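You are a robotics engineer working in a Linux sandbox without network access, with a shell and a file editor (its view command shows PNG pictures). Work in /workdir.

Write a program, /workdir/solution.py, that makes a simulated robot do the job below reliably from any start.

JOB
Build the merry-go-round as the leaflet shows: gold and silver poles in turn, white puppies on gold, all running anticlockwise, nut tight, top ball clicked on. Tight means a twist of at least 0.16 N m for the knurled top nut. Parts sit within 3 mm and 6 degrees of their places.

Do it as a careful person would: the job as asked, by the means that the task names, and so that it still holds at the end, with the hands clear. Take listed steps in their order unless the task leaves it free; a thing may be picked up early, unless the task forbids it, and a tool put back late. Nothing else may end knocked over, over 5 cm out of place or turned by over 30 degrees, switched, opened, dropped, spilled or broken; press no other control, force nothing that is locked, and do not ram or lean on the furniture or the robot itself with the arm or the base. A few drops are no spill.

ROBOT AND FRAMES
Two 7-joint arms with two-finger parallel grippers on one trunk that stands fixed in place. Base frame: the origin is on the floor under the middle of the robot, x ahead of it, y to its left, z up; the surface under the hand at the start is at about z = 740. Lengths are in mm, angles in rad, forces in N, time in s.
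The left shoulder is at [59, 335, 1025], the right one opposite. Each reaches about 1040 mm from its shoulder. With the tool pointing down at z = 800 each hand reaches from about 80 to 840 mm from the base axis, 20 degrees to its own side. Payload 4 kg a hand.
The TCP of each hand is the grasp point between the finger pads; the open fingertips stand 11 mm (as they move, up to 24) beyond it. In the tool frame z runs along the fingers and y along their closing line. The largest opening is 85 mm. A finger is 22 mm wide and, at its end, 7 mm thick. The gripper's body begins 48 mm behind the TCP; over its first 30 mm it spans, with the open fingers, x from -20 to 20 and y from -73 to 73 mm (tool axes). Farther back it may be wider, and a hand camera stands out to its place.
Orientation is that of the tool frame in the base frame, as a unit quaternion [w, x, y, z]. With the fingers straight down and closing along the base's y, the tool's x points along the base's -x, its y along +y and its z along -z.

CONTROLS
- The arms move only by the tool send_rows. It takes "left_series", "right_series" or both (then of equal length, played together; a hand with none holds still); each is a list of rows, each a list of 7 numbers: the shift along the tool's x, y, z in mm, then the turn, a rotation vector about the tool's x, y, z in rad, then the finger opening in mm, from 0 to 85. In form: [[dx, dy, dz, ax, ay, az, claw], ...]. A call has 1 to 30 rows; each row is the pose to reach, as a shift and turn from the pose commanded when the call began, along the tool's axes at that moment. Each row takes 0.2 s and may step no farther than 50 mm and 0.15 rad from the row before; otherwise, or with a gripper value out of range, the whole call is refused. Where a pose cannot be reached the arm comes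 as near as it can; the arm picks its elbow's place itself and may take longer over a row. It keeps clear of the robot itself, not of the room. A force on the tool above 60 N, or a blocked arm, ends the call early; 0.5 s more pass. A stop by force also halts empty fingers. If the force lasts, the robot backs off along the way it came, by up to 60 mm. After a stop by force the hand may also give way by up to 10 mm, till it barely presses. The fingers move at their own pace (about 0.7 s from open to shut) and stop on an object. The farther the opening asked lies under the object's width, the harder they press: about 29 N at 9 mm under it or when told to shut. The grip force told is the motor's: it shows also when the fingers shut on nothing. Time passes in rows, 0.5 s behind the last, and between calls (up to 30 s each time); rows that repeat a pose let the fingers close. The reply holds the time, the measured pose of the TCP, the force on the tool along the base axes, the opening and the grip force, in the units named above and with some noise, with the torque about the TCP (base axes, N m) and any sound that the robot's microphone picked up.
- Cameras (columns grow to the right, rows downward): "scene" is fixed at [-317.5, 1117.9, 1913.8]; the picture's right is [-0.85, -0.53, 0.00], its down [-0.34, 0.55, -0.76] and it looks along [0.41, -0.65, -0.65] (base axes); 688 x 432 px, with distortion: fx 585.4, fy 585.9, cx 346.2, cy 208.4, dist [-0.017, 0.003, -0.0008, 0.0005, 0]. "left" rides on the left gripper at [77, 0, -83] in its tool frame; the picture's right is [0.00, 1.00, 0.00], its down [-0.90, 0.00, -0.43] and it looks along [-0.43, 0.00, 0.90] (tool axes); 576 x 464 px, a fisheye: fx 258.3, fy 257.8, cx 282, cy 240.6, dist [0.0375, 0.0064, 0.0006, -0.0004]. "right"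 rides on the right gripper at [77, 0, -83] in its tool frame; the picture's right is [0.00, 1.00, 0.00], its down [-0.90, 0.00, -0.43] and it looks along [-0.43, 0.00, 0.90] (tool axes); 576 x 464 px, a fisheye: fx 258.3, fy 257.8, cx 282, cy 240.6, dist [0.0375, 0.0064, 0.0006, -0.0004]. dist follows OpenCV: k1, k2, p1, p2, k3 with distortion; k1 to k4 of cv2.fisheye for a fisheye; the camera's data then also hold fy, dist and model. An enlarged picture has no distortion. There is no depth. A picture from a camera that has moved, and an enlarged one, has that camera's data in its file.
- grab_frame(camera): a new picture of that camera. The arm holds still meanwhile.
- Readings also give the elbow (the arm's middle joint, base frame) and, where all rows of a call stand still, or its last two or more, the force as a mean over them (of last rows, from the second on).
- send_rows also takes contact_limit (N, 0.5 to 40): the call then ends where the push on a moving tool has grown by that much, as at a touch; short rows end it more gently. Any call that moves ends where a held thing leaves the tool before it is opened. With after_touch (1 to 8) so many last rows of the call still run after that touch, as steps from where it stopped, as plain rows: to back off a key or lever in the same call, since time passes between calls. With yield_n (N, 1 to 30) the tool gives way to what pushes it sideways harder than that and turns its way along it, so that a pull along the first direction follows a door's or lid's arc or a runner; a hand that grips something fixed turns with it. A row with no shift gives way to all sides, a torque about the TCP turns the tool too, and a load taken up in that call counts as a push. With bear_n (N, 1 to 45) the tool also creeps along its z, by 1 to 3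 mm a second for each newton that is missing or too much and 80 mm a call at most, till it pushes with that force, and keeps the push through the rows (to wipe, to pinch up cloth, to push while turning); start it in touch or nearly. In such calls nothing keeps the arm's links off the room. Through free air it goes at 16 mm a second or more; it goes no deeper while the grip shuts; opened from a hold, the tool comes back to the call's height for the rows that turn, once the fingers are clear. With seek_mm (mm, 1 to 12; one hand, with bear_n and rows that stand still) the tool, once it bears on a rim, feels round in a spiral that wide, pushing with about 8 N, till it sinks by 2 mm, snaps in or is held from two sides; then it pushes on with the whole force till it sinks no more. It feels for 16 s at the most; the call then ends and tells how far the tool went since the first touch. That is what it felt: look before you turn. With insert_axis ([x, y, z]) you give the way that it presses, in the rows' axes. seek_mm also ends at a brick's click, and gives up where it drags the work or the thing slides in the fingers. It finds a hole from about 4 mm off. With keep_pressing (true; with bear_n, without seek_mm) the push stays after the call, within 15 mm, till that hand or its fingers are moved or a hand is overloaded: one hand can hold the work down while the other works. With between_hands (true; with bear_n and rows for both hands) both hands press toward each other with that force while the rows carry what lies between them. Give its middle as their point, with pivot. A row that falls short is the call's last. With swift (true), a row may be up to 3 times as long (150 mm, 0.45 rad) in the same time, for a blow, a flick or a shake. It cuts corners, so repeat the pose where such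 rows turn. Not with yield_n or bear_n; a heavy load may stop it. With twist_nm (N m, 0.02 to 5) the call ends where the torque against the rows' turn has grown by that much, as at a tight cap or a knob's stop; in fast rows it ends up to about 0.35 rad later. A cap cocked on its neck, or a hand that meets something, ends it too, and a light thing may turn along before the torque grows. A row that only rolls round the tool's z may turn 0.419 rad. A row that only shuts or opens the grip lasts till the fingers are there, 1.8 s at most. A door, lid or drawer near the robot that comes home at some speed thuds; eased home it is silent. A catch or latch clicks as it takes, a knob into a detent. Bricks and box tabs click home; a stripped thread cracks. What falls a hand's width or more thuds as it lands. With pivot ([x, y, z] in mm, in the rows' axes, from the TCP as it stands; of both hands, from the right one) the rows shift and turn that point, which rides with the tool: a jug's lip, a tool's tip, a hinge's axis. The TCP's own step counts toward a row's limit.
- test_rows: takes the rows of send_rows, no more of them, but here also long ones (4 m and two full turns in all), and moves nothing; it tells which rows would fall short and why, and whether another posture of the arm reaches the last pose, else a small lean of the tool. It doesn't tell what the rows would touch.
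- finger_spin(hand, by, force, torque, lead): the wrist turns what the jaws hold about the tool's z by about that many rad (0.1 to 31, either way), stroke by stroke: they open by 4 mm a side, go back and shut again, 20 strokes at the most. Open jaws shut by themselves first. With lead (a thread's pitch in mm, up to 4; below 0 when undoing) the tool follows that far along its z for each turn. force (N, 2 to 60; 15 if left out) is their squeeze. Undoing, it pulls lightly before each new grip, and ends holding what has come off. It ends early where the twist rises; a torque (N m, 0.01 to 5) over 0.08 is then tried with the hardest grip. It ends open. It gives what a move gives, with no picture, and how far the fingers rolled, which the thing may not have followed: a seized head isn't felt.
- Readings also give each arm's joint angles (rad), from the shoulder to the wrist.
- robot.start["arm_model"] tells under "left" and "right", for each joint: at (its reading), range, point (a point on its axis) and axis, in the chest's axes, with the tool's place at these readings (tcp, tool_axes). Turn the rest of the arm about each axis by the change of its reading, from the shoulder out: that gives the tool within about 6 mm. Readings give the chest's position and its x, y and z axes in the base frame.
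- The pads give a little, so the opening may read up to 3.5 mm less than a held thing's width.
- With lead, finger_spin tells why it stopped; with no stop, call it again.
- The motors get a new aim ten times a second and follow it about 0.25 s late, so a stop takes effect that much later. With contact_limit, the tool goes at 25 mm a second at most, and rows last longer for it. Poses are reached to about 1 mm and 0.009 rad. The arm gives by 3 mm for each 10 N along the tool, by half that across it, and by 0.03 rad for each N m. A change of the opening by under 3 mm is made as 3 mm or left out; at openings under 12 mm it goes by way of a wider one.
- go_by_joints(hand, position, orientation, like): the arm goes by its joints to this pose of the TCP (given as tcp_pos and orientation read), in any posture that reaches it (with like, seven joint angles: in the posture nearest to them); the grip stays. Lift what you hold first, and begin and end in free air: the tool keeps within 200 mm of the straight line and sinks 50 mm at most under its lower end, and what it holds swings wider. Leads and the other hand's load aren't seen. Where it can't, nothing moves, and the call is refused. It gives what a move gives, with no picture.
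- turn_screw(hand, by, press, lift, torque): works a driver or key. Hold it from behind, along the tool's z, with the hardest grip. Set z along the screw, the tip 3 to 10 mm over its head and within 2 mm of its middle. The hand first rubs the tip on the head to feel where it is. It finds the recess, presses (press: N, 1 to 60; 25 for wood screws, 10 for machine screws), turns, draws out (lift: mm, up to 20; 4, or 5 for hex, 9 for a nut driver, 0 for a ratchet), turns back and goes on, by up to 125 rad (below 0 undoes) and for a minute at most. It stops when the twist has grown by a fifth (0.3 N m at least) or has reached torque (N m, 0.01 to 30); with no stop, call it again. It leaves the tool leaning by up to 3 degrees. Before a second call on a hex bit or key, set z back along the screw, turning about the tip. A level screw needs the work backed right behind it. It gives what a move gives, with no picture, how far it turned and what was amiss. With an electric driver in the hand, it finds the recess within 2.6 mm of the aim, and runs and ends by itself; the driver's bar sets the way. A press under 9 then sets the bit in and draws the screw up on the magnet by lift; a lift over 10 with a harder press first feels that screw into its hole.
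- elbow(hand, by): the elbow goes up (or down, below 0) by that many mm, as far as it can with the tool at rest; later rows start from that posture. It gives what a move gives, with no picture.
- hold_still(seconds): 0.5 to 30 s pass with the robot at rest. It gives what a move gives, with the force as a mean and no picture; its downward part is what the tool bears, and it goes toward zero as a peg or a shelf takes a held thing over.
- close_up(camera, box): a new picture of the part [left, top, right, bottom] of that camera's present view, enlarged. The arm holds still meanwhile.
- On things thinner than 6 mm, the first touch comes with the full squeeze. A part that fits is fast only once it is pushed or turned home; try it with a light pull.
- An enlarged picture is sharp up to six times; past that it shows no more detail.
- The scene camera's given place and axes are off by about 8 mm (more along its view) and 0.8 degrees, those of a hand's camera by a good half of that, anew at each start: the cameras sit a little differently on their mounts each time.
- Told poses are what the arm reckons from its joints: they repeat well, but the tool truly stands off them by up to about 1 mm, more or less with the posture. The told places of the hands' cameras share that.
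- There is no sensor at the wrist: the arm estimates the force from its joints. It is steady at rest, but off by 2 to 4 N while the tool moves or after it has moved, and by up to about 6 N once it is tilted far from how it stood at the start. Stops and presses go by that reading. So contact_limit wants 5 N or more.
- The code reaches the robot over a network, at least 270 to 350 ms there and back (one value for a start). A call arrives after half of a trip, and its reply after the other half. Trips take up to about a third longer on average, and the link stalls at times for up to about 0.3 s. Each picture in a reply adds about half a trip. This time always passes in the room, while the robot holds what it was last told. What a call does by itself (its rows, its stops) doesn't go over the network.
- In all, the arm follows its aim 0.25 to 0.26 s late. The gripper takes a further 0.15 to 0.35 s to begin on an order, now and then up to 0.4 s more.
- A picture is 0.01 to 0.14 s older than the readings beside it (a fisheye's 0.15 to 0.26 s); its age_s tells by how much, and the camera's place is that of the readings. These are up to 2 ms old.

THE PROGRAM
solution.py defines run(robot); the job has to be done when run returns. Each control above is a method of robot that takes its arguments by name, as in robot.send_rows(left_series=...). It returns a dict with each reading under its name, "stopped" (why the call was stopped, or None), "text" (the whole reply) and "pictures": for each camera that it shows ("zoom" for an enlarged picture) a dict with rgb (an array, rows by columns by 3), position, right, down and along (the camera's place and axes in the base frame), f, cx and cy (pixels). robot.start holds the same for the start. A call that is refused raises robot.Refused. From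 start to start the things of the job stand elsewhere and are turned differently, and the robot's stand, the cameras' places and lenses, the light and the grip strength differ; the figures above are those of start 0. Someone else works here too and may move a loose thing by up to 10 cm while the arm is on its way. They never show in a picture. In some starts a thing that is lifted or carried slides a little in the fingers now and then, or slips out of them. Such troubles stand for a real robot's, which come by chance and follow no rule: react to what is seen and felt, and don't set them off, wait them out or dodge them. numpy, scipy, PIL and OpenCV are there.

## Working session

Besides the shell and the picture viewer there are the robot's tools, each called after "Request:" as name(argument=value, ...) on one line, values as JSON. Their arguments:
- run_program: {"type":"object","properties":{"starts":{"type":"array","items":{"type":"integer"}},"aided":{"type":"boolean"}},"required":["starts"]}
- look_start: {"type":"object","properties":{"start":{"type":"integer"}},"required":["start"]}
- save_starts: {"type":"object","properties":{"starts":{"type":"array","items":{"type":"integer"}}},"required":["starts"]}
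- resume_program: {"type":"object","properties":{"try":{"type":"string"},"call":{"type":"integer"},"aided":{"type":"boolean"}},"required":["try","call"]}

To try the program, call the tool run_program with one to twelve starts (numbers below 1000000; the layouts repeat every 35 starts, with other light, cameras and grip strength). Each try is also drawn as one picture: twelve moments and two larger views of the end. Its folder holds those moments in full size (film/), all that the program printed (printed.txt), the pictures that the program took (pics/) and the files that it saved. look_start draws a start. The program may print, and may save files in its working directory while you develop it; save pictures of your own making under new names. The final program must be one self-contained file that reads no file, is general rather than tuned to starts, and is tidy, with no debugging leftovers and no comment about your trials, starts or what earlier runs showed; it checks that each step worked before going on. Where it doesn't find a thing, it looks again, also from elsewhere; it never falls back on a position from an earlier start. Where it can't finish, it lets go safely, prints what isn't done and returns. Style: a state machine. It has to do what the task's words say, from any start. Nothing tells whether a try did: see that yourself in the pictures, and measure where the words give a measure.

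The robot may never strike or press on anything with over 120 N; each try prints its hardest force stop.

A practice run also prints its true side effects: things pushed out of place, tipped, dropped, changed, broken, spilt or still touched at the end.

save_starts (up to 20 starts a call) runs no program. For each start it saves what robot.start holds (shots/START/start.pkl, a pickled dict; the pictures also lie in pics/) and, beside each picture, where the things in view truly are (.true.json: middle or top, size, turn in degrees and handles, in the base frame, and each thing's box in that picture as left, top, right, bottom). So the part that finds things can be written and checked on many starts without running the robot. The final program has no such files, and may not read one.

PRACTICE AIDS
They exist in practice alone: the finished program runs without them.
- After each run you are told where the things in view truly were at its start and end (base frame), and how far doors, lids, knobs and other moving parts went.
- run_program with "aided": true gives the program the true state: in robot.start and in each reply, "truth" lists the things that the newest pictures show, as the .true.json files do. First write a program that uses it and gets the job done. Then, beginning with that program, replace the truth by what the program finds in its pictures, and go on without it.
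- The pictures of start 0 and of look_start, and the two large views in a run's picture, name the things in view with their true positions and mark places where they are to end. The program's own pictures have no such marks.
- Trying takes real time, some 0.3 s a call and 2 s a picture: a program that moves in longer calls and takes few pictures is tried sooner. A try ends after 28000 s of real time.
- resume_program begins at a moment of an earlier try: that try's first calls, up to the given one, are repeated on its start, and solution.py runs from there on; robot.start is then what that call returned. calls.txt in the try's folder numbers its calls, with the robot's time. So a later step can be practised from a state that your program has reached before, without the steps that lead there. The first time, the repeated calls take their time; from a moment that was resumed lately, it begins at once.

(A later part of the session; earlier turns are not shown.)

```bash
cd /workdir; cat dev/src/20_parts.py
```

```text
# ---------------------------------------------------------------- the things

TABLE, TRAY_HEIGHT, BORE, ROD_TOP, POLE_TOP = 740.0, 18.0, 4.45, 214.0, 96.0
UPRIGHT, GLOBE = [np.eye(4)], 19.5 * Z


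def spins(count, period=2 * np.pi):
    return [pose(R=turn(Z, angle)) for angle in np.arange(count) * period / count]


def skews(most, pace):
    """Turns about z to either side by up to so many degrees, the smallest first."""
    return [pose(R=turn(Z, np.radians(angle))) for angle in sorted(np.arange(-most, most + 1, pace), key=abs)]


def lying(height, rise=0.0, headings=spins(12, np.pi)):
    """Rest poses with the part's z axis level, or rising by an angle, and its origin at this height."""
    return [spin @ pose([0, 0, height], turn(Y, np.pi / 2 - rise)) for spin in headings]


Style = namedtuple('Style', 'width point grip cost')


def styles(width, point, across, depth, tilts, cost=0.0, facing=np.eye(3)):
    """Ways to hold a part by a point, the earlier tilts (in degrees) being preferred.

    The point lies `depth` behind the fingertips and `across` off the pads' middle. The fingers close
    along the y axis of `facing`. A style's grip is the part's pose in the tool frame.
    """
    on_pad = [across, 0, fingertip(width) - depth]
    return [Style(width, np.array(point), pose(on_pad, tool_axes(0, np.radians(tilt)).T) @ inverse(pose(point, facing)), cost + 0.15 * rank)
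            for rank, tilt in enumerate(tilts)]


def low_styles(width, point, overlap, tilts, cost, facing=np.eye(3), plumb=0):
    """Grips close over the table: the lowest corner of the pads reaches past the held point only by the overlap.

    `plumb` is the tilt at which the tool points straight down when the part lies on the table.
    """
    leans = np.radians(np.subtract(tilts, plumb))
    return [styles(width, point, overlap * np.sin(lean) - 11 * np.sign(lean), overlap * np.cos(lean), [tilt], cost + 0.15 * rank, facing)[0]
            for rank, (tilt, lean) in enumerate(zip(tilts, leans))]


def fallen_styles(width, point, overlap, cost=3, facing=np.eye(3)):
    """Grips for a part that lies on its side; the slanting ones let it be stood up."""
    tilts = np.array([45, 57, 70, 90, 110, 128])
    return [style for sign in (1, -1) for style in low_styles(width, point, overlap, sign * tilts, cost, facing, sign * 90)]


def puppy_styles(half_turn):
    """A standing puppy is held by its flanks, a lying one from nose to tail or from a foot to what is above it."""
    grips = styles(12, 18.5 * Z, 0, 6.5, (-22, 22, -28, 28, -15, 15, -35, 35, 0), 0, half_turn)
    for overlap, cost in ((4.5, 3), (2, 5)):
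        grips += fallen_styles(53.7, [1.65, 0, 29.3], overlap, cost, turn(Z, np.pi / 2) @ half_turn)
        for roll in (np.pi / 2, -np.pi / 2):
            grips += low_styles(35.6, [18.5, 0, 20.3], overlap, (0, 25, -25), cost, turn(X, roll) @ half_turn)
            grips += low_styles(32.5, [-22, 0, 17.4], overlap, (0, 25, -25), cost + 2, turn(X, roll) @ half_turn)
    return grips


class Kind:
    """A kind of thing: its shape, the colour it is sought by, the poses it may rest in and how it is held.

    `sides` are the turns about its axis by which it may be gripped, `seatings` those in which it may
    be built in, and `flips` the turns upside down that leave it the same. A disc seldom stands on its rim.
    For a thing on which others may come to lie, `deck` gives the height of its top at x and y.
    """

    def __init__(self, name, shape, colour, rests=UPRIGHT, grips=(), sides=spins(24), seatings=spins(24), flips=False, deck=None):
        self.name, self.shape, self.colour, self.rests, self.deck = name, shape, colour, rests, deck
        self.grips, self.sides, self.seatings = grips, sides, seatings
        self.usual_rests = [rest for rest in rests if carry(rest, shape.middle)[2] < 1.2 * shape.middle[2]]
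        self.flips = [np.eye(4)] + [pose(2 * shape.middle, turn(Y, np.pi))] * flips


def pole_shape(collar, colour):
    return square([(0, 0), (3, 0), (3, collar - 4), (5.5, collar - 4), (5.5, collar), (3, collar), (3, POLE_TOP - 4),
                   (1.5, POLE_TOP), (0, POLE_TOP)], colour)


def puppy_shape(colour):
    outline = [(-26.2, 1), (-15.2, 2.5), (-9.7, 7), (9.8, 7), (16.3, 2.5), (25.8, 2.5), (17.6, 13), (19.8, 19), (21.8, 24.2),
               (26.3, 25), (28.3, 27), (28.5, 29.5), (27.3, 31.5), (24.8, 32.3), (23.3, 35.5), (20.3, 37.6), (17.3, 38.1),
               (14.3, 37.2), (12, 34.5), (11.3, 31), (11.1, 27), (8.3, 23.2), (3.3, 23.9), (-2.7, 23.9), (-8.7, 23),
               (-13.2, 21.5), (-16.7, 22.7), (-19.7, 25.5), (-21.3, 29.5), (-21.4, 33), (-23.1, 33.8), (-25.2, 30),
               (-24.7, 25), (-22.2, 20.5), (-19.4, 17.5), (-18.7, 13)]
    hole = square([(3.35, 20), (5, 20), (5, 23.8), (3.35, 23.8)]).only(lambda x, y, z: (np.maximum(abs(x), abs(y)) < 3.5) & (z > 23.5) | (z == 20))
    return prism(outline, 6, colour) + hole


def ball_shape():
    globe = [(round(12.6 * np.cos(a), 3), GLOBE[2] + 12.6 * np.sin(a)) for a in np.linspace(-0.883, np.pi / 2, 14)]
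    return lathe([(0, 8), (4.2, 8), (4.2, 0), (8, 0), *globe], RED, 1.5)


def tray_deck(x, y):
    return np.where((abs(x) < BOARD.half[0]) & (abs(y) < BOARD.half[1]), TRAY_HEIGHT, -np.inf)


def round_deck(radii, heights):
    return lambda x, y: np.interp(np.hypot(x, y), radii, heights, right=-np.inf)


def peg(x, y, height=8):
    return tube(0, 3.5, 0, height, spacing=4).at(pose([x, y, TRAY_HEIGHT]))


POLE_HOLDERS = [pose([-62, y, TRAY_HEIGHT]) for y in 95 - 38 * np.arange(6)]
CRADLES = [pose([x, y, TRAY_HEIGHT], turn(Z, -np.pi / 2)) for x in (-120, -68) for y in (-78, 0, 78)]
SOCKETS = [spin @ pose([64, 0, 6]) for spin in spins(6)]
SOCKET = square([(3.35, 0), (7, 0), (7, 14), (5.2, 14), (3.35, 11)], GOLD)
ROD = lathe([(0, 24), (4, 24), (4, ROD_TOP - 1), (3, ROD_TOP), (0, ROD_TOP)])
ROD_TIP = ROD.only(lambda x, y, z: z > ROD_TOP - 30)
BOARD = block(150, 118, 0, TRAY_HEIGHT, WOOD, 8)
SLANTS = (25, -25, 45, -45)
SKEWS = skews(20, 5)

LEAFLET = Kind('leaflet', prism([(0, 0), (146, 268), (165, 0)], 211, WHITE, 10).only(lambda x, y, z: x < 0.55 * z + 2), WHITE, SKEWS)
POLE_TRAY = Kind('pole tray', BOARD + joined(
    [block(7.5, 7.5, 0, 16, spacing=4).at(T) for T in POLE_HOLDERS] + [peg(-116, y) for y in (89, 32, -14, -56, -95)]
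    + [peg(-11, -95), peg(56, 20, 20)]).plain(), WOOD, SKEWS, deck=tray_deck)
PUPPY_TRAY = Kind('puppy tray', BOARD + joined(
    [block(31, 9.5, 0, 5, spacing=4).at(T @ pose([1.3, 0, 0])) for T in CRADLES] + [peg(58, 0, 20)]).plain(), WOOD, SKEWS,
    deck=tray_deck)
BASE = Kind('base', lathe([(0, 6), (92, 6), (92, 15.6), (85, 15.6), (85, 24), (0, 24)], RED, 4) + ROD, RED,
            deck=round_deck([85], [24]))
RING = Kind('bearing ring', tube(BORE, 18, 0, 9, WHITE), WHITE, UPRIGHT + lying(18), flips=True,
            grips=styles(36, 7 * Z, 6, 3, (-35, -39)) + low_styles(36, 5 * Z, 3.3, (0, 20, -20, 45, -45), 1)
            + fallen_styles(36, 4.5 * Z, 5, 6))
TURNTABLE = Kind('turntable', tube(BORE, 86, 0, 6, TEAL, 4) + tube(BORE, 15, 6, 27, WHITE, 2.5) + joined([SOCKET.at(T) for T in SOCKETS]),
                 TEAL, spins(8, np.pi / 3), styles(30, 17.5 * Z, 4, 6, (-36, -40)) + styles(30, 17 * Z, 0, 8, (0,), 1),
                 deck=round_deck([86], [6]))
DRUM = Kind('drum', tube(BORE, 23, 0, 44, TEAL + STRIPED, 2.5), TEAL + STRIPED, UPRIGHT + lying(23),
            styles(46, 23 * Z, 2, 10, (-38, -44, -50, -57, 75, 90, 45, 0)), flips=True)
SPACER = Kind('spacer', tube(BORE, 11, 0, 33, GOLD), GOLD, UPRIGHT + lying(11),
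              styles(22, 20 * Z, 3, 7, (-36, -42)) + styles(22, 17 * Z, 0, 5, (-50, 75, 90, 45, 0), 0.5), flips=True)
POLE_GRIPS = styles(6, 85 * Z, 0, 11, (0, 15, -15, 28, -28)) + fallen_styles(6, 64 * Z, 2.6)
GOLD_POLE = Kind('gold pole', pole_shape(46, GOLD), GOLD, spins(4, np.pi / 2) + lying(8, -0.054, spins(48)), POLE_GRIPS, spins(4), spins(4))
SILVER_POLE = Kind('silver pole', pole_shape(27, PLAIN), WHITE, spins(4, np.pi / 2) + lying(6.5, -0.038, spins(48)), POLE_GRIPS, spins(4), spins(4))
PUPPY_RESTS = spins(24) + [spin @ pose(6 * Z, turn(X, roll)) for roll in (np.pi / 2, -np.pi / 2) for spin in spins(24)]
PUPPY_GRIPS = puppy_styles(np.eye(3)) + puppy_styles(turn(Z, np.pi))
WHITE_PUPPY = Kind('white puppy', puppy_shape(WHITE), WHITE, PUPPY_RESTS, PUPPY_GRIPS, spins(1), spins(1))
BROWN_PUPPY = Kind('brown puppy', puppy_shape(BROWN), BROWN, PUPPY_RESTS, PUPPY_GRIPS, spins(1), spins(1))
CANOPY = Kind('canopy', lathe([(BORE, 9), (84, 9), (84, 0), (88, 0), (88, 12), (14, 31), (14, 47.7), (BORE, 47.7)], GOLD, 3.5)
              .painted(RED + STRIPED, lambda x, y, z: (z > 12) & (np.hypot(x, y) > 14.5)), RED, deck=round_deck([14, 88], [31, 12]),
              grips=styles(28, 40 * Z, 0, 7, (0,)) + styles(28, 41 * Z, 0, 5, (15, -15), 1) + low_styles(28, 41 * Z, 7, SLANTS[:2], 3))
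BEAD = Kind('bead', lathe([(BORE, 0), (9, 0), (12, 3.5), (13.2, 8), (12, 12.5), (9, 16), (BORE, 16)], TEAL, 1.5), TEAL,
            UPRIGHT + lying(13.2), low_styles(26.4, 8 * Z, 5.8, (0,), 0) + low_styles(26.4, 8 * Z, 6, SLANTS, 3)
            + fallen_styles(26.4, 8 * Z, 5, 6), flips=True)
NUT = Kind('nut', lathe([(4.3, 0), (7, 0), (7, 4), (13.8, 4), (13.8, 11.4), (13.2, 12), (4.3, 12)], GOLD, 1.5), GOLD, UPRIGHT + lying(13.8),
           low_styles(27.6, 8 * Z, 5, (0,), 0) + low_styles(27.6, 8 * Z, 5.5, SLANTS, 2) + fallen_styles(27.6, 8 * Z, 5, 6))
ENDWISE = [style for sign in (1, -1) for width, depth, roll, cost in ((32.1, 4, np.pi / 2, 4), (33.2, 7, np.pi / 2 - 0.235, 6))
           for style in styles(width, 15.7 * Z, 0, depth, (0,), cost, turn(X, sign * roll))]
BALL = Kind('top ball', ball_shape(), RED, UPRIGHT + lying(8.2, 0.235, spins(18)) + lying(16.2, -0.21, spins(12)),
            styles(25, GLOBE, 0, 7, (0, 76, -76)) + styles(25, GLOBE, 0, 4, (-38, -57)) + styles(25, GLOBE, 0, 4, (38, 57), 2) + ENDWISE)
NECK = BALL.shape.only(lambda x, y, z: z < 9.5)
POLE_TIP_GRIPS = styles(6, 90 * Z, 0, 5, (0, 15, -15))


class Thing:
    """One thing on the table. It may ride on another, its carrier. `misses` are places where it was sought in vain."""

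    def __init__(self, kind):
        self.kind, self.shape, self.carrier, self.offset, self.misses = kind, kind.shape, None, None, []

    @property
    def T(self):
        return self.carrier.T @ self.offset if self.carrier else self.offset

    @property
    def middle(self):
        return carry(self.T, self.shape.middle)

    def rides_on(self, other):
        return self is other or (self.carrier is not None and self.carrier.rides_on(other))

    def put(self, T, carrier=None):
        self.carrier, self.offset = carrier, inverse(carrier.T) @ T if carrier else T

    def shift_to(self, T):
        self.put(T, self.carrier)

    @contextlib.contextmanager
    def supposed(self, T):
        """Lets the thing be elsewhere while a plan is tried."""
        truth = self.carrier, self.offset
        self.put(T)
        yield
        self.carrier, self.offset = truth
```

```bash
cd /workdir; cat dev/src/70_job.py | head -420
```

```text
# ---------------------------------------------------------------- the job

Step = namedtuple('Step', 'state part carrier seat entry', defaults=[0.0])
PATIENCE, PITCH = 9, 1.25
FEELERS = [0 * X] + [radius * flat(angle) for radius, count in ((2.4, 6), (4.6, 12)) for angle in np.arange(count) * 2 * np.pi / count]
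TWISTS = [(16, 0.25)] * 3 + [(4, 0.25)] + [(6, 0.19)] * 2
LOOKOUTS = [(np.pi, 0.35, [(520, 390), (520, 130), (270, 130), (270, 390)]),
            (2.2, 0.2, [(560, 270), (420, 520), (400, 270), (420, 0), (220, 260)]),
            (4.1, 0.2, [(540, 450), (540, 60), (330, -30), (330, 230), (260, 480)])]


class Job:
    """The state machine. Each state is a method that returns the next state.

    survey -> calibrate -> take_stock -> next_step, which starts one of these until it comes to finish:
        choose -> aim -> inspect -> grasp -> insert -> release -> check -> done   (to build a part in)
        review <-> straighten, then done                                          (before the canopy)
        screw -> check -> done                                                    (the nut)
    A state that gets stuck leads to recover -> search, and in the end to give_up.
    """

    def __init__(self, robot):
        self.robot, self.scene = robot, Scene()
        self.scene.hands = self.hands = [Hand(robot, side, self.scene) for side in ('left', 'right')]
        self.leaflet, self.pole_tray, self.puppy_tray, self.base, self.turntable, self.canopy = self.large = [
            Thing(kind) for kind in (LEAFLET, POLE_TRAY, PUPPY_TRAY, BASE, TURNTABLE, CANOPY)]
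        ring, drum, spacer, ball, nut, bead = self.small = [Thing(kind) for kind in (RING, DRUM, SPACER, BALL, NUT, BEAD)]
        self.poles = [Thing(kind) for kind in (GOLD_POLE, SILVER_POLE) * 3]
        self.puppies = [Thing(kind) for kind in (WHITE_PUPPY, BROWN_PUPPY) * 3]
        self.scene.things = self.large + self.small + self.poles + self.puppies

        def on_rod(part, height, state=self.choose):
            return Step(state, part, self.base, pose(height * Z), ROD_TOP - height)

        poles = [Step(self.choose, pole, self.turntable, socket, 14) for pole, socket in zip(self.poles, SOCKETS)]
        puppies = [Step(self.choose, puppy, pole, pose((collar - 7) * Z, turn(Z, np.pi / 2)), POLE_TOP - collar)
                   for puppy, pole, collar in zip(self.puppies, self.poles, (46, 27) * 3)]
        self.steps = [on_rod(ring, 24), on_rod(self.turntable, 33), on_rod(drum, 60), on_rod(spacer, 104),
                      *poles, *puppies[::2], *puppies[1::2], on_rod(self.turntable, 33, self.review),
                      on_rod(self.canopy, 128), on_rod(bead, 176), on_rod(nut, 201), on_rod(nut, 192.5, self.screw),
                      on_rod(ball, 205)]
        self.hand, self.uncalibrated, self.views, self.crooked = self.hands[0], list(self.hands), [], []
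        self.pick = self.place = self.origin = self.leaning = None
        self.setbacks = self.passes = self.rounds = 0

    @property
    def step(self):
        return self.steps[0]

    @property
    def part(self):
        return self.step.part

    @property
    def seat(self):
        return self.step.carrier.T @ self.step.seat if self.step.carrier else self.step.seat

    @property
    def face(self):
        """The topmost wide part of the merry-go-round."""
        return [thing for thing in (self.base, self.turntable, self.canopy) if thing.rides_on(self.base)][-1]

    @property
    def demand(self):
        """The quality that a fit must have; it is eased as long as a step keeps failing."""
        return max(FAIR, GOOD - 0.04 * self.setbacks)

    def run(self):
        state = self.survey
        while state:
            state = self.enter(state)

    def enter(self, state):
        try:
            return state()
        except (Stuck, self.robot.Refused) as trouble:
            print(f'{state.__name__}: {trouble}')
            if state in (self.give_up, self.finish):
                return None
            self.setbacks += 1
            return self.recover if self.setbacks < PATIENCE + 2 else self.give_up

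    # -- helpers

    def park(self, hand):
        """Takes a hand to its own side; with a load it stays low."""
        if hand.arm.side * hand.T[1, 3] < 380 or (hand.T[2, 3] < 980 and not hand.load):
            places, R = ([(450, 460, z) for z in range(850, 1050, 30)], hand.T[:3, :3]) if hand.load else ([WAITING], tool_axes(0))
            for x, y, z in places:
                poses = [pose([x, hand.arm.side * y, z], turn(Z, yaw) @ R) for yaw in np.arange(24) * np.pi / 12]
                postures = [hand.arm.posture([T], hand.angles) for T in poses]
                best = poses[np.argmin([np.abs(angles - hand.angles).max() + 0.3 * effort for angles, effort in postures])]
                if hand.room(best) > SWING_ROOM:
                    break
            hand.travel(best)

    def nearest_hand(self, thing):
        return max(self.hands, key=lambda hand: hand.arm.side * thing.T[1, 3])

    def use(self, hand):
        """Makes this the working hand, with the other one out of its way."""
        self.park(self.hands[hand is self.hands[0]])
        self.hand = hand

    def look_round(self):
        """Pictures of the table from high above, taken by the empty hands, each time from other places."""
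        yaw, tilt, places = LOOKOUTS[self.rounds % len(LOOKOUTS)]
        self.rounds, self.views = self.rounds + 1, []
        free = [hand for hand in self.hands if not hand.load]
        for hand in free:
            self.use(hand)
            for x, y in places + [(480, -90), (300, -110)] * (len(free) == 1):
                T = pose([x, hand.arm.side * y, 1085], tool_axes(yaw, tilt))
                if np.isfinite(hand.arm.posture([T])[1]) and hand.room(T) > SWING_ROOM:
                    with contextlib.suppress(Stuck):
                        hand.travel(T)
                    self.views.append(hand.survey())

    def two_views(self, shape, T, focus, radius, tool, but):
        """Close pictures from two sides, taken with the tool turned as it will work if that can be."""
        hand = self.hand
        yaw = heading(tool[:3, 1]) - np.pi / 2
        swings = np.roll([0, 0.8, -0.8, 1.6, -1.6, 2.4, -2.4, np.pi], -(self.setbacks // 2))
        others = [turn(Z, swing) @ tool[:3, :3] if hand.load else tool_axes(yaw + swing, tilt) for swing in swings for tilt in (0, -0.4)]
        for R in [tool[:3, :3]] * (self.setbacks < 2) + others:
            poses = plan_views(hand, shape, T, focus, radius, R, but)
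            if poses:
                views = []
                for at in poses:
                    hand.travel(at, [tool] if np.isfinite(hand.arm.posture([at, tool])[1]) else [])
                    views.append(hand.look(carry(T, focus), radius))
                return views
        raise Stuck('there is no clear view')

    def views_of(self, part, tool):
        return self.two_views(part.shape, part.T, part.shape.middle, part.shape.radius + 10, tool, [part])

    @staticmethod
    def missed(thing):
        thing.misses.append(thing.middle)
        return Stuck(f'the {thing.kind.name} is not where it was')

    # -- getting to know the table

    def survey(self):
        for hand in self.hands:
            hand.glide(raised(hand.T, 1085), settle=0)
        self.look_round()
        self.scene.table = table_outline(self.views)
        for thing in self.large:
            level = TABLE if thing in self.large[:4] else None
            side = {self.pole_tray: -1, self.puppy_tray: 1}.get(thing, 0)
            found = [T for likeness, T in sightings(self.views, thing, self.scene, [thing], level) if likeness > 0.1 and side * T[1, 3] >= 0]
            if found:
                thing.put(found[0])
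        for thing in self.large:
            if thing.T is None:
                raise Stuck(f'the {thing.kind.name} is not to be seen')
        return self.calibrate

    def calibrate(self):
        """Finds how a camera truly sits on its hand, from pictures of the base from all round."""
        hand, base = self.uncalibrated[-1], self.base
        self.use(hand)
        point, poses = base.middle, []
        sights = itertools.cycle([(0.3, 300, -0.35, -0.1), (-0.25, 330, 0.35, -0.5), (0.0, 390, 0, 0.1), (0.45, 310, 0.3, 0.0)])
        for yaw in np.arange(8) * np.pi / 4 + 0.3 * self.setbacks:
            for tilt, *sight in itertools.islice(sights, 4):
                T = viewpoint(point, tool_axes(yaw, tilt), *sight)
                angles, effort = hand.arm.posture([T])
                if effort < 2.5 and T[2, 3] > 900 and hand.room(T) > 29:
                    poses.append((angles[6], T))
                    break
        views = []
        for _, T in sorted(poses, key=lambda entry: entry[0]):
            hand.travel(T)
            views.append(hand.look(point, base.shape.radius + 16))
        T, quality = calibrate(views, base.shape, pose([*point[:2], TABLE]), self.scene.solids([base]))
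        if quality < self.demand - 0.05:
            hand.lens = LENS
            raise Stuck(f'the {hand.side} camera could not be calibrated')
        base.put(T)
        self.uncalibrated.pop()
        return self.calibrate if self.uncalibrated else self.take_stock

    def take_stock(self):
        for thing in self.large:
            near = best_views(self.views, thing.middle, 5)
            thing.put(fit(near, thing.shape, thing.T, [5, 5, 2, 0.002, 0.002, 0.05], self.scene.solids([thing]), 8).T)
        for tray, holders, parts in ((self.pole_tray, POLE_HOLDERS, self.poles), (self.puppy_tray, CRADLES, self.puppies)):
            for part, holder in zip(parts, holders):
                part.put(tray.T @ holder, tray)
        self.sort_by_colour()
        find(self.views, self.small, self.scene)
        self.setbacks = 0
        return self.next_step

    def sort_by_colour(self):
        """Tells gold from silver and white from brown among the parts that wait on their trays."""
        for tray, parts in ((self.pole_tray, self.poles), (self.puppy_tray, self.puppies)):
            waiting = [part for part in parts[::2] + parts[1::2] if part.carrier is tray]
            seen = [(best_views(self.views, part.middle, 3), part.T) for part in waiting]
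            if all(views for views, _ in seen):
                seen.sort(key=lambda entry: -scan(entry[0], parts[0].shape, [entry[1]], 3, 1, self.scene.solids(parts))[0])
                for part, (_, T) in zip(waiting, seen):
                    part.shift_to(T)

    # -- building a part in

    def next_step(self):
        if self.steps and not self.step.carrier:
            self.steps.pop(0)
        return self.step.state if self.steps else self.finish

    def plan(self, hands, step):
        def placing(hand, style, grip):
            seat = step.carrier.T @ step.seat if step.carrier else step.seat
            place = plan_place(hand, step.part, style.width, grip, seat, step.entry)
            return place.cost if place else np.inf
        return plan_pick(hands, step.part, step.part.kind.grips, placing)

    def asides(self, part, rests):
        """Steps that set a part down at free places of the table in some of these rest poses."""
        for place in itertools.islice(self.scene.spare_places([part]), 5):
            for k in thin_out(len(rests), 5):
                yield Step(self.choose, part, None, shifted(rests[k], place - [*carry(rests[k], part.shape.middle)[:2], 0]))

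    def removal(self, part):
        """A step that takes a part, as it lies, to where it has room; or None."""
        nearest = max(rest[2, :3] @ part.T[2, :3] for rest in part.kind.rests)
        rests = [rest for rest in part.kind.rests if rest[2, :3] @ part.T[2, :3] > nearest - 0.01]
        return next((aside for aside in self.asides(part, rests) if self.plan(self.hands, aside)), None)

    def detour(self):
        """A step that helps a part on that cannot go straight to its seat; or None.

        The part is set down so that it can be taken anew, or a neighbour that hems it in is taken away.
        """
        part = self.part
        if not plan_pick(self.hands, part, part.kind.grips):
            neighbours = [other for other in self.small if other is not part and other.T is not None and other.carrier is not self.base
                          and np.linalg.norm(other.middle - part.middle) < 80]
            for other in neighbours:
                with other.supposed(None):
                    helps = plan_pick(self.hands, part, part.kind.grips)
                if helps and (aside := self.removal(other)):
                    return aside
            return None
        for aside in self.asides(part, [rest for rest in part.kind.rests if (rest[2, 2] > 0.9) != (part in self.poles)]):
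            with part.supposed(aside.seat):
                onward = self.plan(self.hands, self.step)
            if onward and self.plan(self.hands, aside):
                return aside
        return self.removal(part)

    def choose(self):
        if self.part.T is None:
            raise Stuck(f'the {self.part.kind.name} is not to be seen')
        self.passes += 1
        if self.passes > 2 * PATIENCE:
            return self.give_up
        self.pick = self.plan(self.hands, self.step)
        aside = None if self.pick else self.detour()
        if aside:
            self.steps.insert(0, aside)
            self.pick = self.plan(self.hands, aside)
        if not self.pick and self.passes > 2 and not self.part.misses:
            self.part.misses.append(self.part.middle)
            raise Stuck(f'the {self.part.kind.name} cannot be gripped')
        in_the_way = np.linalg.norm(self.part.middle - carry(self.seat, self.part.shape.middle)) < 20
        return self.aim if self.pick and not in_the_way else self.inspect

    def aim(self):
        """Measures where the part is to go."""
        self.use(self.pick.hand)
        hand, step, carrier = self.hand, self.step, self.step.carrier
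        grip = hand.grip if hand.load else self.pick.grip
        place = plan_place(hand, self.part, self.pick.style.width, grip, self.seat, step.entry)
        tool = shifted(place.seat @ inverse(grip), Z * (step.entry + HOVER)) if place else hand.T
        if carrier is self.base:
            self.measure_rod(self.two_views(ROD_TIP, carrier.T, (ROD_TOP - 10) * Z, 26, tool, [carrier]))
        elif carrier is self.turntable:
            self.measure_turntable(self.two_views(carrier.shape, carrier.T, step.seat[:3, 3] + 10 * Z, 35, tool, [carrier]))
        elif carrier:
            views = self.views_of(carrier, tool)
            self.measure_turntable(views)
            self.leaning, quality = self.on_turntable(views, carrier)
            if quality < self.demand:
                raise Stuck(f'the {carrier.kind.name} does not stand in its socket')
        return self.insert if hand.load else self.inspect

    def measure_rod(self, views):
        T, quality = located(views, ROD_TIP, [self.base.T], 5, [2, 2, 2, 0.001, 0.001, 0.001], self.scene.solids([self.base]))
        if quality < self.demand:
            raise self.missed(self.base)
        self.base.put(T)
        self.base.misses.clear()

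    def measure_turntable(self, views):
        table = self.turntable
        T, quality = located(views, table.shape, [table.T @ skew for skew in skews(28, 2)], 2, [1.5, 1.5, 1.5, 0.01, 0.01, 0.05],
                             self.scene.solids([table]))
        if quality < self.demand - 0.1:
            raise self.missed(table)
        table.shift_to(T)
        table.misses.clear()

    def on_turntable(self, views, part, rise=2):
        """The fit of a built-in pole or puppy, which may lean and turn within the play of the socket."""
        pole = part if part in self.poles else part.carrier
        offset = inverse(pole.T) @ part.T
        return located(views, part.shape, [T @ offset for T in leanings(pole.T)], 0, [0.4, 0.4, rise, 0.04, 0.04, 0.003 if part is pole else 0.06],
                       self.scene.solids([part]), pivot=carry(inverse(offset), 5 * Z))

    def inspect(self):
        """Measures where the part lies; this may also show a grip where none was found before."""
        part = self.part
        self.use(self.pick.hand if self.pick else self.nearest_hand(part))
        T, quality = measured(self.views_of(part, self.pick.tool if self.pick else pose(part.middle, tool_axes(0))), part, self.scene)
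        if quality < self.demand:
            raise self.missed(part)
        part.shift_to(self.squared(T) if part in self.poles else T)
        part.misses.clear()
        if self.step.carrier and self.is_seated(T):
            return self.done
        self.pick = self.pick and self.plan([self.hand], self.step)
        return self.grasp if self.pick else self.next_step

    def squared(self, T):
        """A pole's pose; in a holder of the tray it is turned as the holder is, so that the grip cannot wedge it there."""
        if all(np.linalg.norm((self.pole_tray.T @ holder - T)[:3, 3]) > 8 for holder in POLE_HOLDERS) or T[2, 2] < 0.98:
            return T
        return T @ pose(R=turn(Z, wrap(heading(self.pole_tray.T[:3, 0]) - heading(T[:3, 0]), np.pi / 2)))

    def grasp(self):
        hand, part, (_, style, flip, _, tool, opening, _) = self.hand, self.part, self.pick
        hand.claw = opening
        hand.travel(shifted(tool, Z * approach_height(part)), [tool])
        view = hand.look(part.middle, min(part.shape.radius + 8, 70))
        if fit([view], part.shape, part.T, [0.3, 0.3, 0.3, 0.002, 0.002, 0.005], self.scene.solids([part]), 1.2).quality < self.demand - 0.05:
            raise Stuck(f'the {part.kind.name} does not lie as it was measured')
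        self.descend(tool)
        hand.set_claw(0)
        if not -4.5 < hand.width - style.width < 2.5:
            raise Stuck(f'the fingers closed to {hand.width} mm on the {part.kind.name}')
        error = inverse(hand.T) @ tool
        hand.grip = pose(error[:3, 3] * [1, 0, 1], turn(Y, rotvec(error[:3, :3])[1])) @ inverse(tool) @ part.T @ flip
        hand.load, hand.held_width = part, hand.width
        self.origin = part.T, part.carrier
        part.put(None)
        hand.rise(40, 10)
        return self.insert

    def descend(self, tool):
        if self.hand.glide(shifted(tool, 4 * Z), 12, 0, contact_limit=8) or self.hand.glide(tool, 2, 2, contact_limit=8):
            raise Stuck('the fingers met something')

    def check_grip(self):
        """Measures how the part lies in the fingers, and gives the picture that shows it."""
        hand, part, style = self.hand, self.part, self.pick.style
        middle = part.shape.middle if part.shape.radius < 60 else style.point
        view = hand.look(carry(hand.T @ hand.grip, middle) - 6 * Z, min(part.shape.radius + 10, 60))
        view.screens = [(gripper(round(hand.width - 1.5)), view.tool)]
        T, quality = in_fingers(view, part.shape, hand.grip, style.point, self.scene.solids())
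        if quality < 0.35:
            raise Stuck(f'the {part.kind.name} is not seen in the fingers')
        hand.grip = inverse(view.tool) @ T
        view.screens = hand.bodies(view.tool)
        return view

    def tool_at(self, height):
        """The tool pose that holds the part at this height over its seat."""
        return shifted(self.place.seat @ inverse(self.hand.grip), height * Z)

    def lower(self, goal, step, limit):
        """Lowers the tool to the goal, or till it is blocked; tells how far above the goal it is then."""
        hand = self.hand
        while True:
            before = hand.T[2, 3]
            if not hand.glide(goal, step, 2, contact_limit=limit) or before - hand.T[2, 3] < 1.5:
                return hand.T[2, 3] - goal[2, 3]

    def engage(self, aside):
        """Brings peg and hole together, which is expected so far beside the seat; where they butt, it feels round."""
        hand, entry = self.hand, self.step.entry
        depth = min(6, entry - 0.7)
        for offset in FEELERS[:19 if self.setbacks else 7]:
            hand.glide(shifted(self.tool_at(entry + 2.5), aside + offset), 3, 0)
            short = self.lower(shifted(self.tool_at(entry - depth), aside + offset), 1.5, 6)
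            if short < 2.5:
                hand.grip = inverse(hand.T) @ shifted(hand.T @ hand.grip, -offset)
                if aside.any():
                    hand.glide(self.tool_at(entry - 7), 1)
                return
            hand.glide(shifted(hand.T, 5 * Z), 3, 0)
            if short > depth + 2:
                break
        raise Stuck(f'the {self.part.kind.name} does not go on')

    def slide_home(self, height):
        """Lowers the part to this height over its seat; where it catches on the way, it is eased a little aside."""
        goal, step = self.tool_at(height), self.step
        for offset in FEELERS[1:8] if step.carrier else [0 * X]:
            short = self.lower(goal, 6 if step.carrier else 1.5, 9)
            if short < (7 if step.entry > 20 else 3.5):
                return
            self.hand.glide(shifted(goal, 0.4 * offset + min(short + 4, max(short, step.entry - 4)) * Z), 2, 0)
        raise Stuck(f'the {self.part.kind.name} sticks')

    def stands(self, view, carrier, target, T):
        """Whether the carrier is still where it was measured, by the close view or else by a wide one."""
        doubt, scene = [1, 1, 1, 0.005, 0.005, 0.01], self.scene
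        quality = (fit([view], target, T, doubt, scene.solids([carrier])).quality
                   or fit([self.hand.survey()], self.face.shape, self.face.T, doubt, scene.solids([self.face])).quality)
        return not 0 < quality < 0.35

    def insert(self):
        hand, (_, part, carrier, _, entry) = self.hand, self.step
        self.place = plan_place(hand, part, self.pick.style.width, hand.grip, self.seat, entry)
        if not self.place:
```

```bash
cd /workdir; sed -n 416,640p dev/src/70_job.py
```

```text
    def insert(self):
        hand, (_, part, carrier, _, entry) = self.hand, self.step
        self.place = plan_place(hand, part, self.pick.style.width, hand.grip, self.seat, entry)
        if not self.place:
            return self.set_down
        aside = np.zeros(3)
        if carrier:
            target, T = ROD_TIP if carrier is self.base else carrier.shape, self.leaning if carrier in self.poles else carrier.T
            aside[:2] = (carry(T, POLE_TOP * Z) - carry(carrier.T, POLE_TOP * Z))[:2]
        hand.travel(shifted(self.tool_at(entry + HOVER), aside), [self.tool_at(0)])
        view = self.check_grip()
        if carrier and not self.stands(view, carrier, target, T):
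            raise self.missed(carrier)
        if not hand.reaches([self.tool_at(entry), self.tool_at(0)]):
            raise Stuck('the arm cannot go down to the seat')
        if carrier:
            self.engage(aside)
        else:
            hand.glide(self.tool_at(4), 3, 0, contact_limit=8)
        self.slide_home(1.8 if carrier and carrier is not self.base else 0.3)
        if part.kind is BALL and carrier and not hand.press_home():
            raise Stuck('the ball does not click')
        return self.release

    def release(self):
        hand, step = self.hand, self.step
        hand.unload()
        hand.set_claw(self.place.opening)
        step.part.put(self.place.seat, step.carrier)
        hand.glide(shifted(hand.T, Z * max(step.entry + HOVER, 35)), 20)
        return self.next_step if not step.carrier else self.done if step.part.kind is BALL else self.check

    def is_seated(self, T):
        """Whether the part is in its seat when it has this pose."""
        kind, seat = self.part.kind, self.seat
        off = carry(T, kind.shape.middle) - carry(seat, kind.shape.middle)
        errors = [inverse(seat @ spin) @ T @ flip for spin in kind.seatings for flip in kind.flips]
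        return (np.linalg.norm(off[:2]) < 7 and abs(off[2]) < 3.5
                and any(error[2, 2] > np.cos(0.14) and error[0, 0] > np.cos(0.3) for error in errors))

    def sits(self, views):
        """Whether the pictures show the part in its seat."""
        part = self.part
        if part.carrier is self.base:
            T, quality = located(views, part.shape, [part.T], 0, [0.6, 0.6, 5, 0.01, 0.01, 0.05], self.scene.solids([part]))
        else:
            T, quality = self.on_turntable(views, part, 5)
        return quality > self.demand - 0.1 and self.is_seated(T)

    def check(self):
        hand, part = self.hand, self.part
        if not (self.sits([hand.look(part.middle, part.shape.radius + 8)]) or self.sits(self.views_of(part, hand.T))):
            if self.step.state == self.choose:
                part.put(part.T)
            raise Stuck(f'the {part.kind.name} is not in its place')
        return self.done

    def done(self):
        part = self.part
        part.put(max((self.seat @ spin for spin in part.kind.seatings), key=lambda T: T[:3, 0] @ part.T[:3, 0]), self.step.carrier)
        self.steps.pop(0)
        self.setbacks = self.passes = 0
        return self.next_step

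    # -- setting right and fastening what is built in

    def review(self):
        """Before the canopy covers them, looks for poles and puppies that stand askew within their play."""
        table, self.crooked = self.turntable, []
        self.passes += 1
        self.use(self.nearest_hand(table))
        above = pose(table.middle + 100 * Z, tool_axes(np.pi + 1.2 * (self.passes - 1)))
        views = self.two_views(table.shape, table.T, 60 * Z, 95, above, self.scene.riders(self.base))
        self.measure_turntable(views)
        for part in self.poles + self.puppies:
            T, quality = self.on_turntable(views, part)
            if quality < self.demand - 0.1:
                T, quality = self.on_turntable(self.views_of(part, self.hand.T), part)
            if quality < self.demand - 0.1:
                raise Stuck(f'a {part.kind.name} is not seen in its place')
            if part in self.poles and angle_between(T[:3, 2], Z) > 0.03:
                self.crooked.append((part, T, POLE_TIP_GRIPS))
            elif part in self.puppies and abs(wrap(heading(T[:3, 0]) - heading(part.T[:3, 0]))) > 0.055:
                self.crooked.append((part, T, PUPPY_GRIPS))
        return self.straighten if self.crooked and self.passes <= 5 else self.done

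    def straighten(self):
        """Takes a part as it stands, moves it to where it should stand and lets go."""
        part, T, grips = self.crooked.pop()
        pick = plan_pick(self.hands, part, grips)
        if pick:
            self.use(pick.hand)
            hand, tool = self.hand, between(pick.tool, T @ inverse(part.T) @ pick.tool, 0.7)
            hand.claw = pick.opening
            hand.travel(shifted(tool, Z * approach_height(part)), [tool])
            self.descend(tool)
            hand.set_claw(0)
            hand.glide(pick.tool, 1)
            hand.set_claw(pick.opening)
            hand.rise(40, 15)
        return self.straighten if self.crooked else self.review

    def come_to_nut(self):
        """Measures the nut on the top of the rod and brings the open fingers round it."""
        nut = self.part
        pick = plan_pick(self.hands, nut, NUT.grips[:1])
        if not pick:
            raise Stuck('the nut is out of reach')
        self.use(pick.hand)
        views = self.views_of(nut, pick.tool)
        T, quality = best_of(located(views, nut.shape, [shifted(nut.T, -sunk * Z)], 4, [2, 2, 3, 0.01, 0.01, 0.001],
                                     self.scene.solids([nut])) for sunk in (0, 4, 8))
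        if quality < self.demand:
            raise self.missed(self.base)
        shift = carry(T, nut.shape.middle) - nut.middle
        self.base.put(shifted(self.base.T, shift * [1, 1, 0]))
        self.base.misses.clear()
        nut.shift_to(shifted(nut.T, shift * Z))
        tool, self.hand.claw = shifted(pick.tool, shift), pick.opening
        self.hand.travel(shifted(tool, 25 * Z), [tool])
        self.descend(tool)

    def screw(self):
        """Turns the nut till the twist rises well over what counts as tight."""
        self.come_to_nut()
        hand = self.hand
        for by, torque in TWISTS:
            stopped = hand.read(self.robot.finger_spin(hand=hand.side, by=by, lead=PITCH, torque=torque))['stopped']
            if stopped:
                break
        hand.claw = hand.width
        hand.rise(35, 20)
        if 'torque asked' not in (stopped or ''):
            raise Stuck(f'the nut is not tight: {stopped}')
        self.part.put(self.seat, self.base)
        return self.check

    def finish(self):
        for hand in self.hands:
            self.park(hand)

    # -- trouble

    def recover(self):
        hand, part = self.hand, self.part
        if not hand.load and hand.claw == 0:
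            hand.open_by(8)
        if hand.room(hand.T) < 9:
            hand.rise(20, 10)
        if self.setbacks >= PATIENCE:
            return self.give_up
        if self.uncalibrated:
            return self.survey
        if hand.load:
            return self.aim if self.setbacks % 2 and not (self.base.misses or self.turntable.misses) else self.search
        if hand.lost:
            hand.lost = False
            for T, carrier in (self.origin, (self.seat, None)):
                if np.linalg.norm((part.middle - carry(T, part.shape.middle))[:2]) < 12:
                    part.put(T, carrier)
                    return self.next_step
            part.put(resting(part.shape, UPRIGHT, part.middle, self.scene.floors(part.middle, 0, [part]))[0])
            return self.search
        amiss = part.T is None or any(thing.misses for thing in self.scene.things)
        return self.search if amiss or self.setbacks % 2 == 0 else self.next_step

    def search(self):
        """Looks over the table for whatever is no longer where it was."""
        scene = self.scene
        self.look_round()
        self.find_base()
        loose = [thing for thing in scene.things if not thing.rides_on(self.base) and all(thing is not hand.load for hand in self.hands)]
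        for thing in self.large:
            if thing in loose and (thing.misses or presence(self.views, thing, scene) < 0.25):
                find(self.views, [thing], scene, TABLE if thing in self.large[:3] else None)
        muddled = any(len(thing.misses) > 1 for thing in self.small)
        find(self.views, [thing for thing in loose if thing not in self.large and (
            thing.misses or (muddled and thing in self.small) or presence(self.views, thing, scene) < 0.25)], scene)
        self.sort_by_colour()
        return self.aim if self.pick and self.pick.hand.load else self.next_step

    def find_base(self):
        """Finds the base by the topmost wide part that it carries."""
        face = self.face
        base, before, carrier = self.base.T, face.T, face.carrier
        if self.base.misses or face.misses or presence(self.views, face, self.scene) < 0.25:
            find(self.views, [face], self.scene, before[2, 3])
            after = face.T
            swing = wrap(heading(after[:3, 0]) - heading(before[:3, 0]), np.pi / 3) * (face is self.turntable)
            face.put(before, carrier)
            self.base.put(pose([*after[:2, 3], base[2, 3]], turn(Z, swing) @ base[:3, :3]))

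    def set_down(self):
        """Puts a part that cannot be built in as it is held on a free place of the table."""
        hand, part = self.hand, self.part
        held = hand.T @ hand.grip
        rest = max(part.kind.rests, key=lambda rest: rest[2, :3] @ held[2, :3] + 0.01 * np.trace(rest[:3, :3].T @ held[:3, :3]))
        for aside in self.asides(part, [rest]):
            if plan_place(hand, part, self.pick.style.width, hand.grip, aside.seat, 0.0):
                self.steps[:not self.step.carrier] = [aside]
                return self.insert
        raise Stuck(f'there is no room for the {part.kind.name}')

    def give_up(self):
        print('Not done:', ', '.join(f'{step.part.kind.name} ({step.state.__name__})' for step in self.steps if step.carrier))
        for hand in self.hands:
            if hand.load:
                hand.glide(shifted(hand.T, Z * (TABLE - hand.T[2, 3])), 6, 0, contact_limit=7)
                hand.unload()
                hand.open_by(10)
                hand.rise(60, 15)
        return self.finish


def run(robot):
    Job(robot).run()
```

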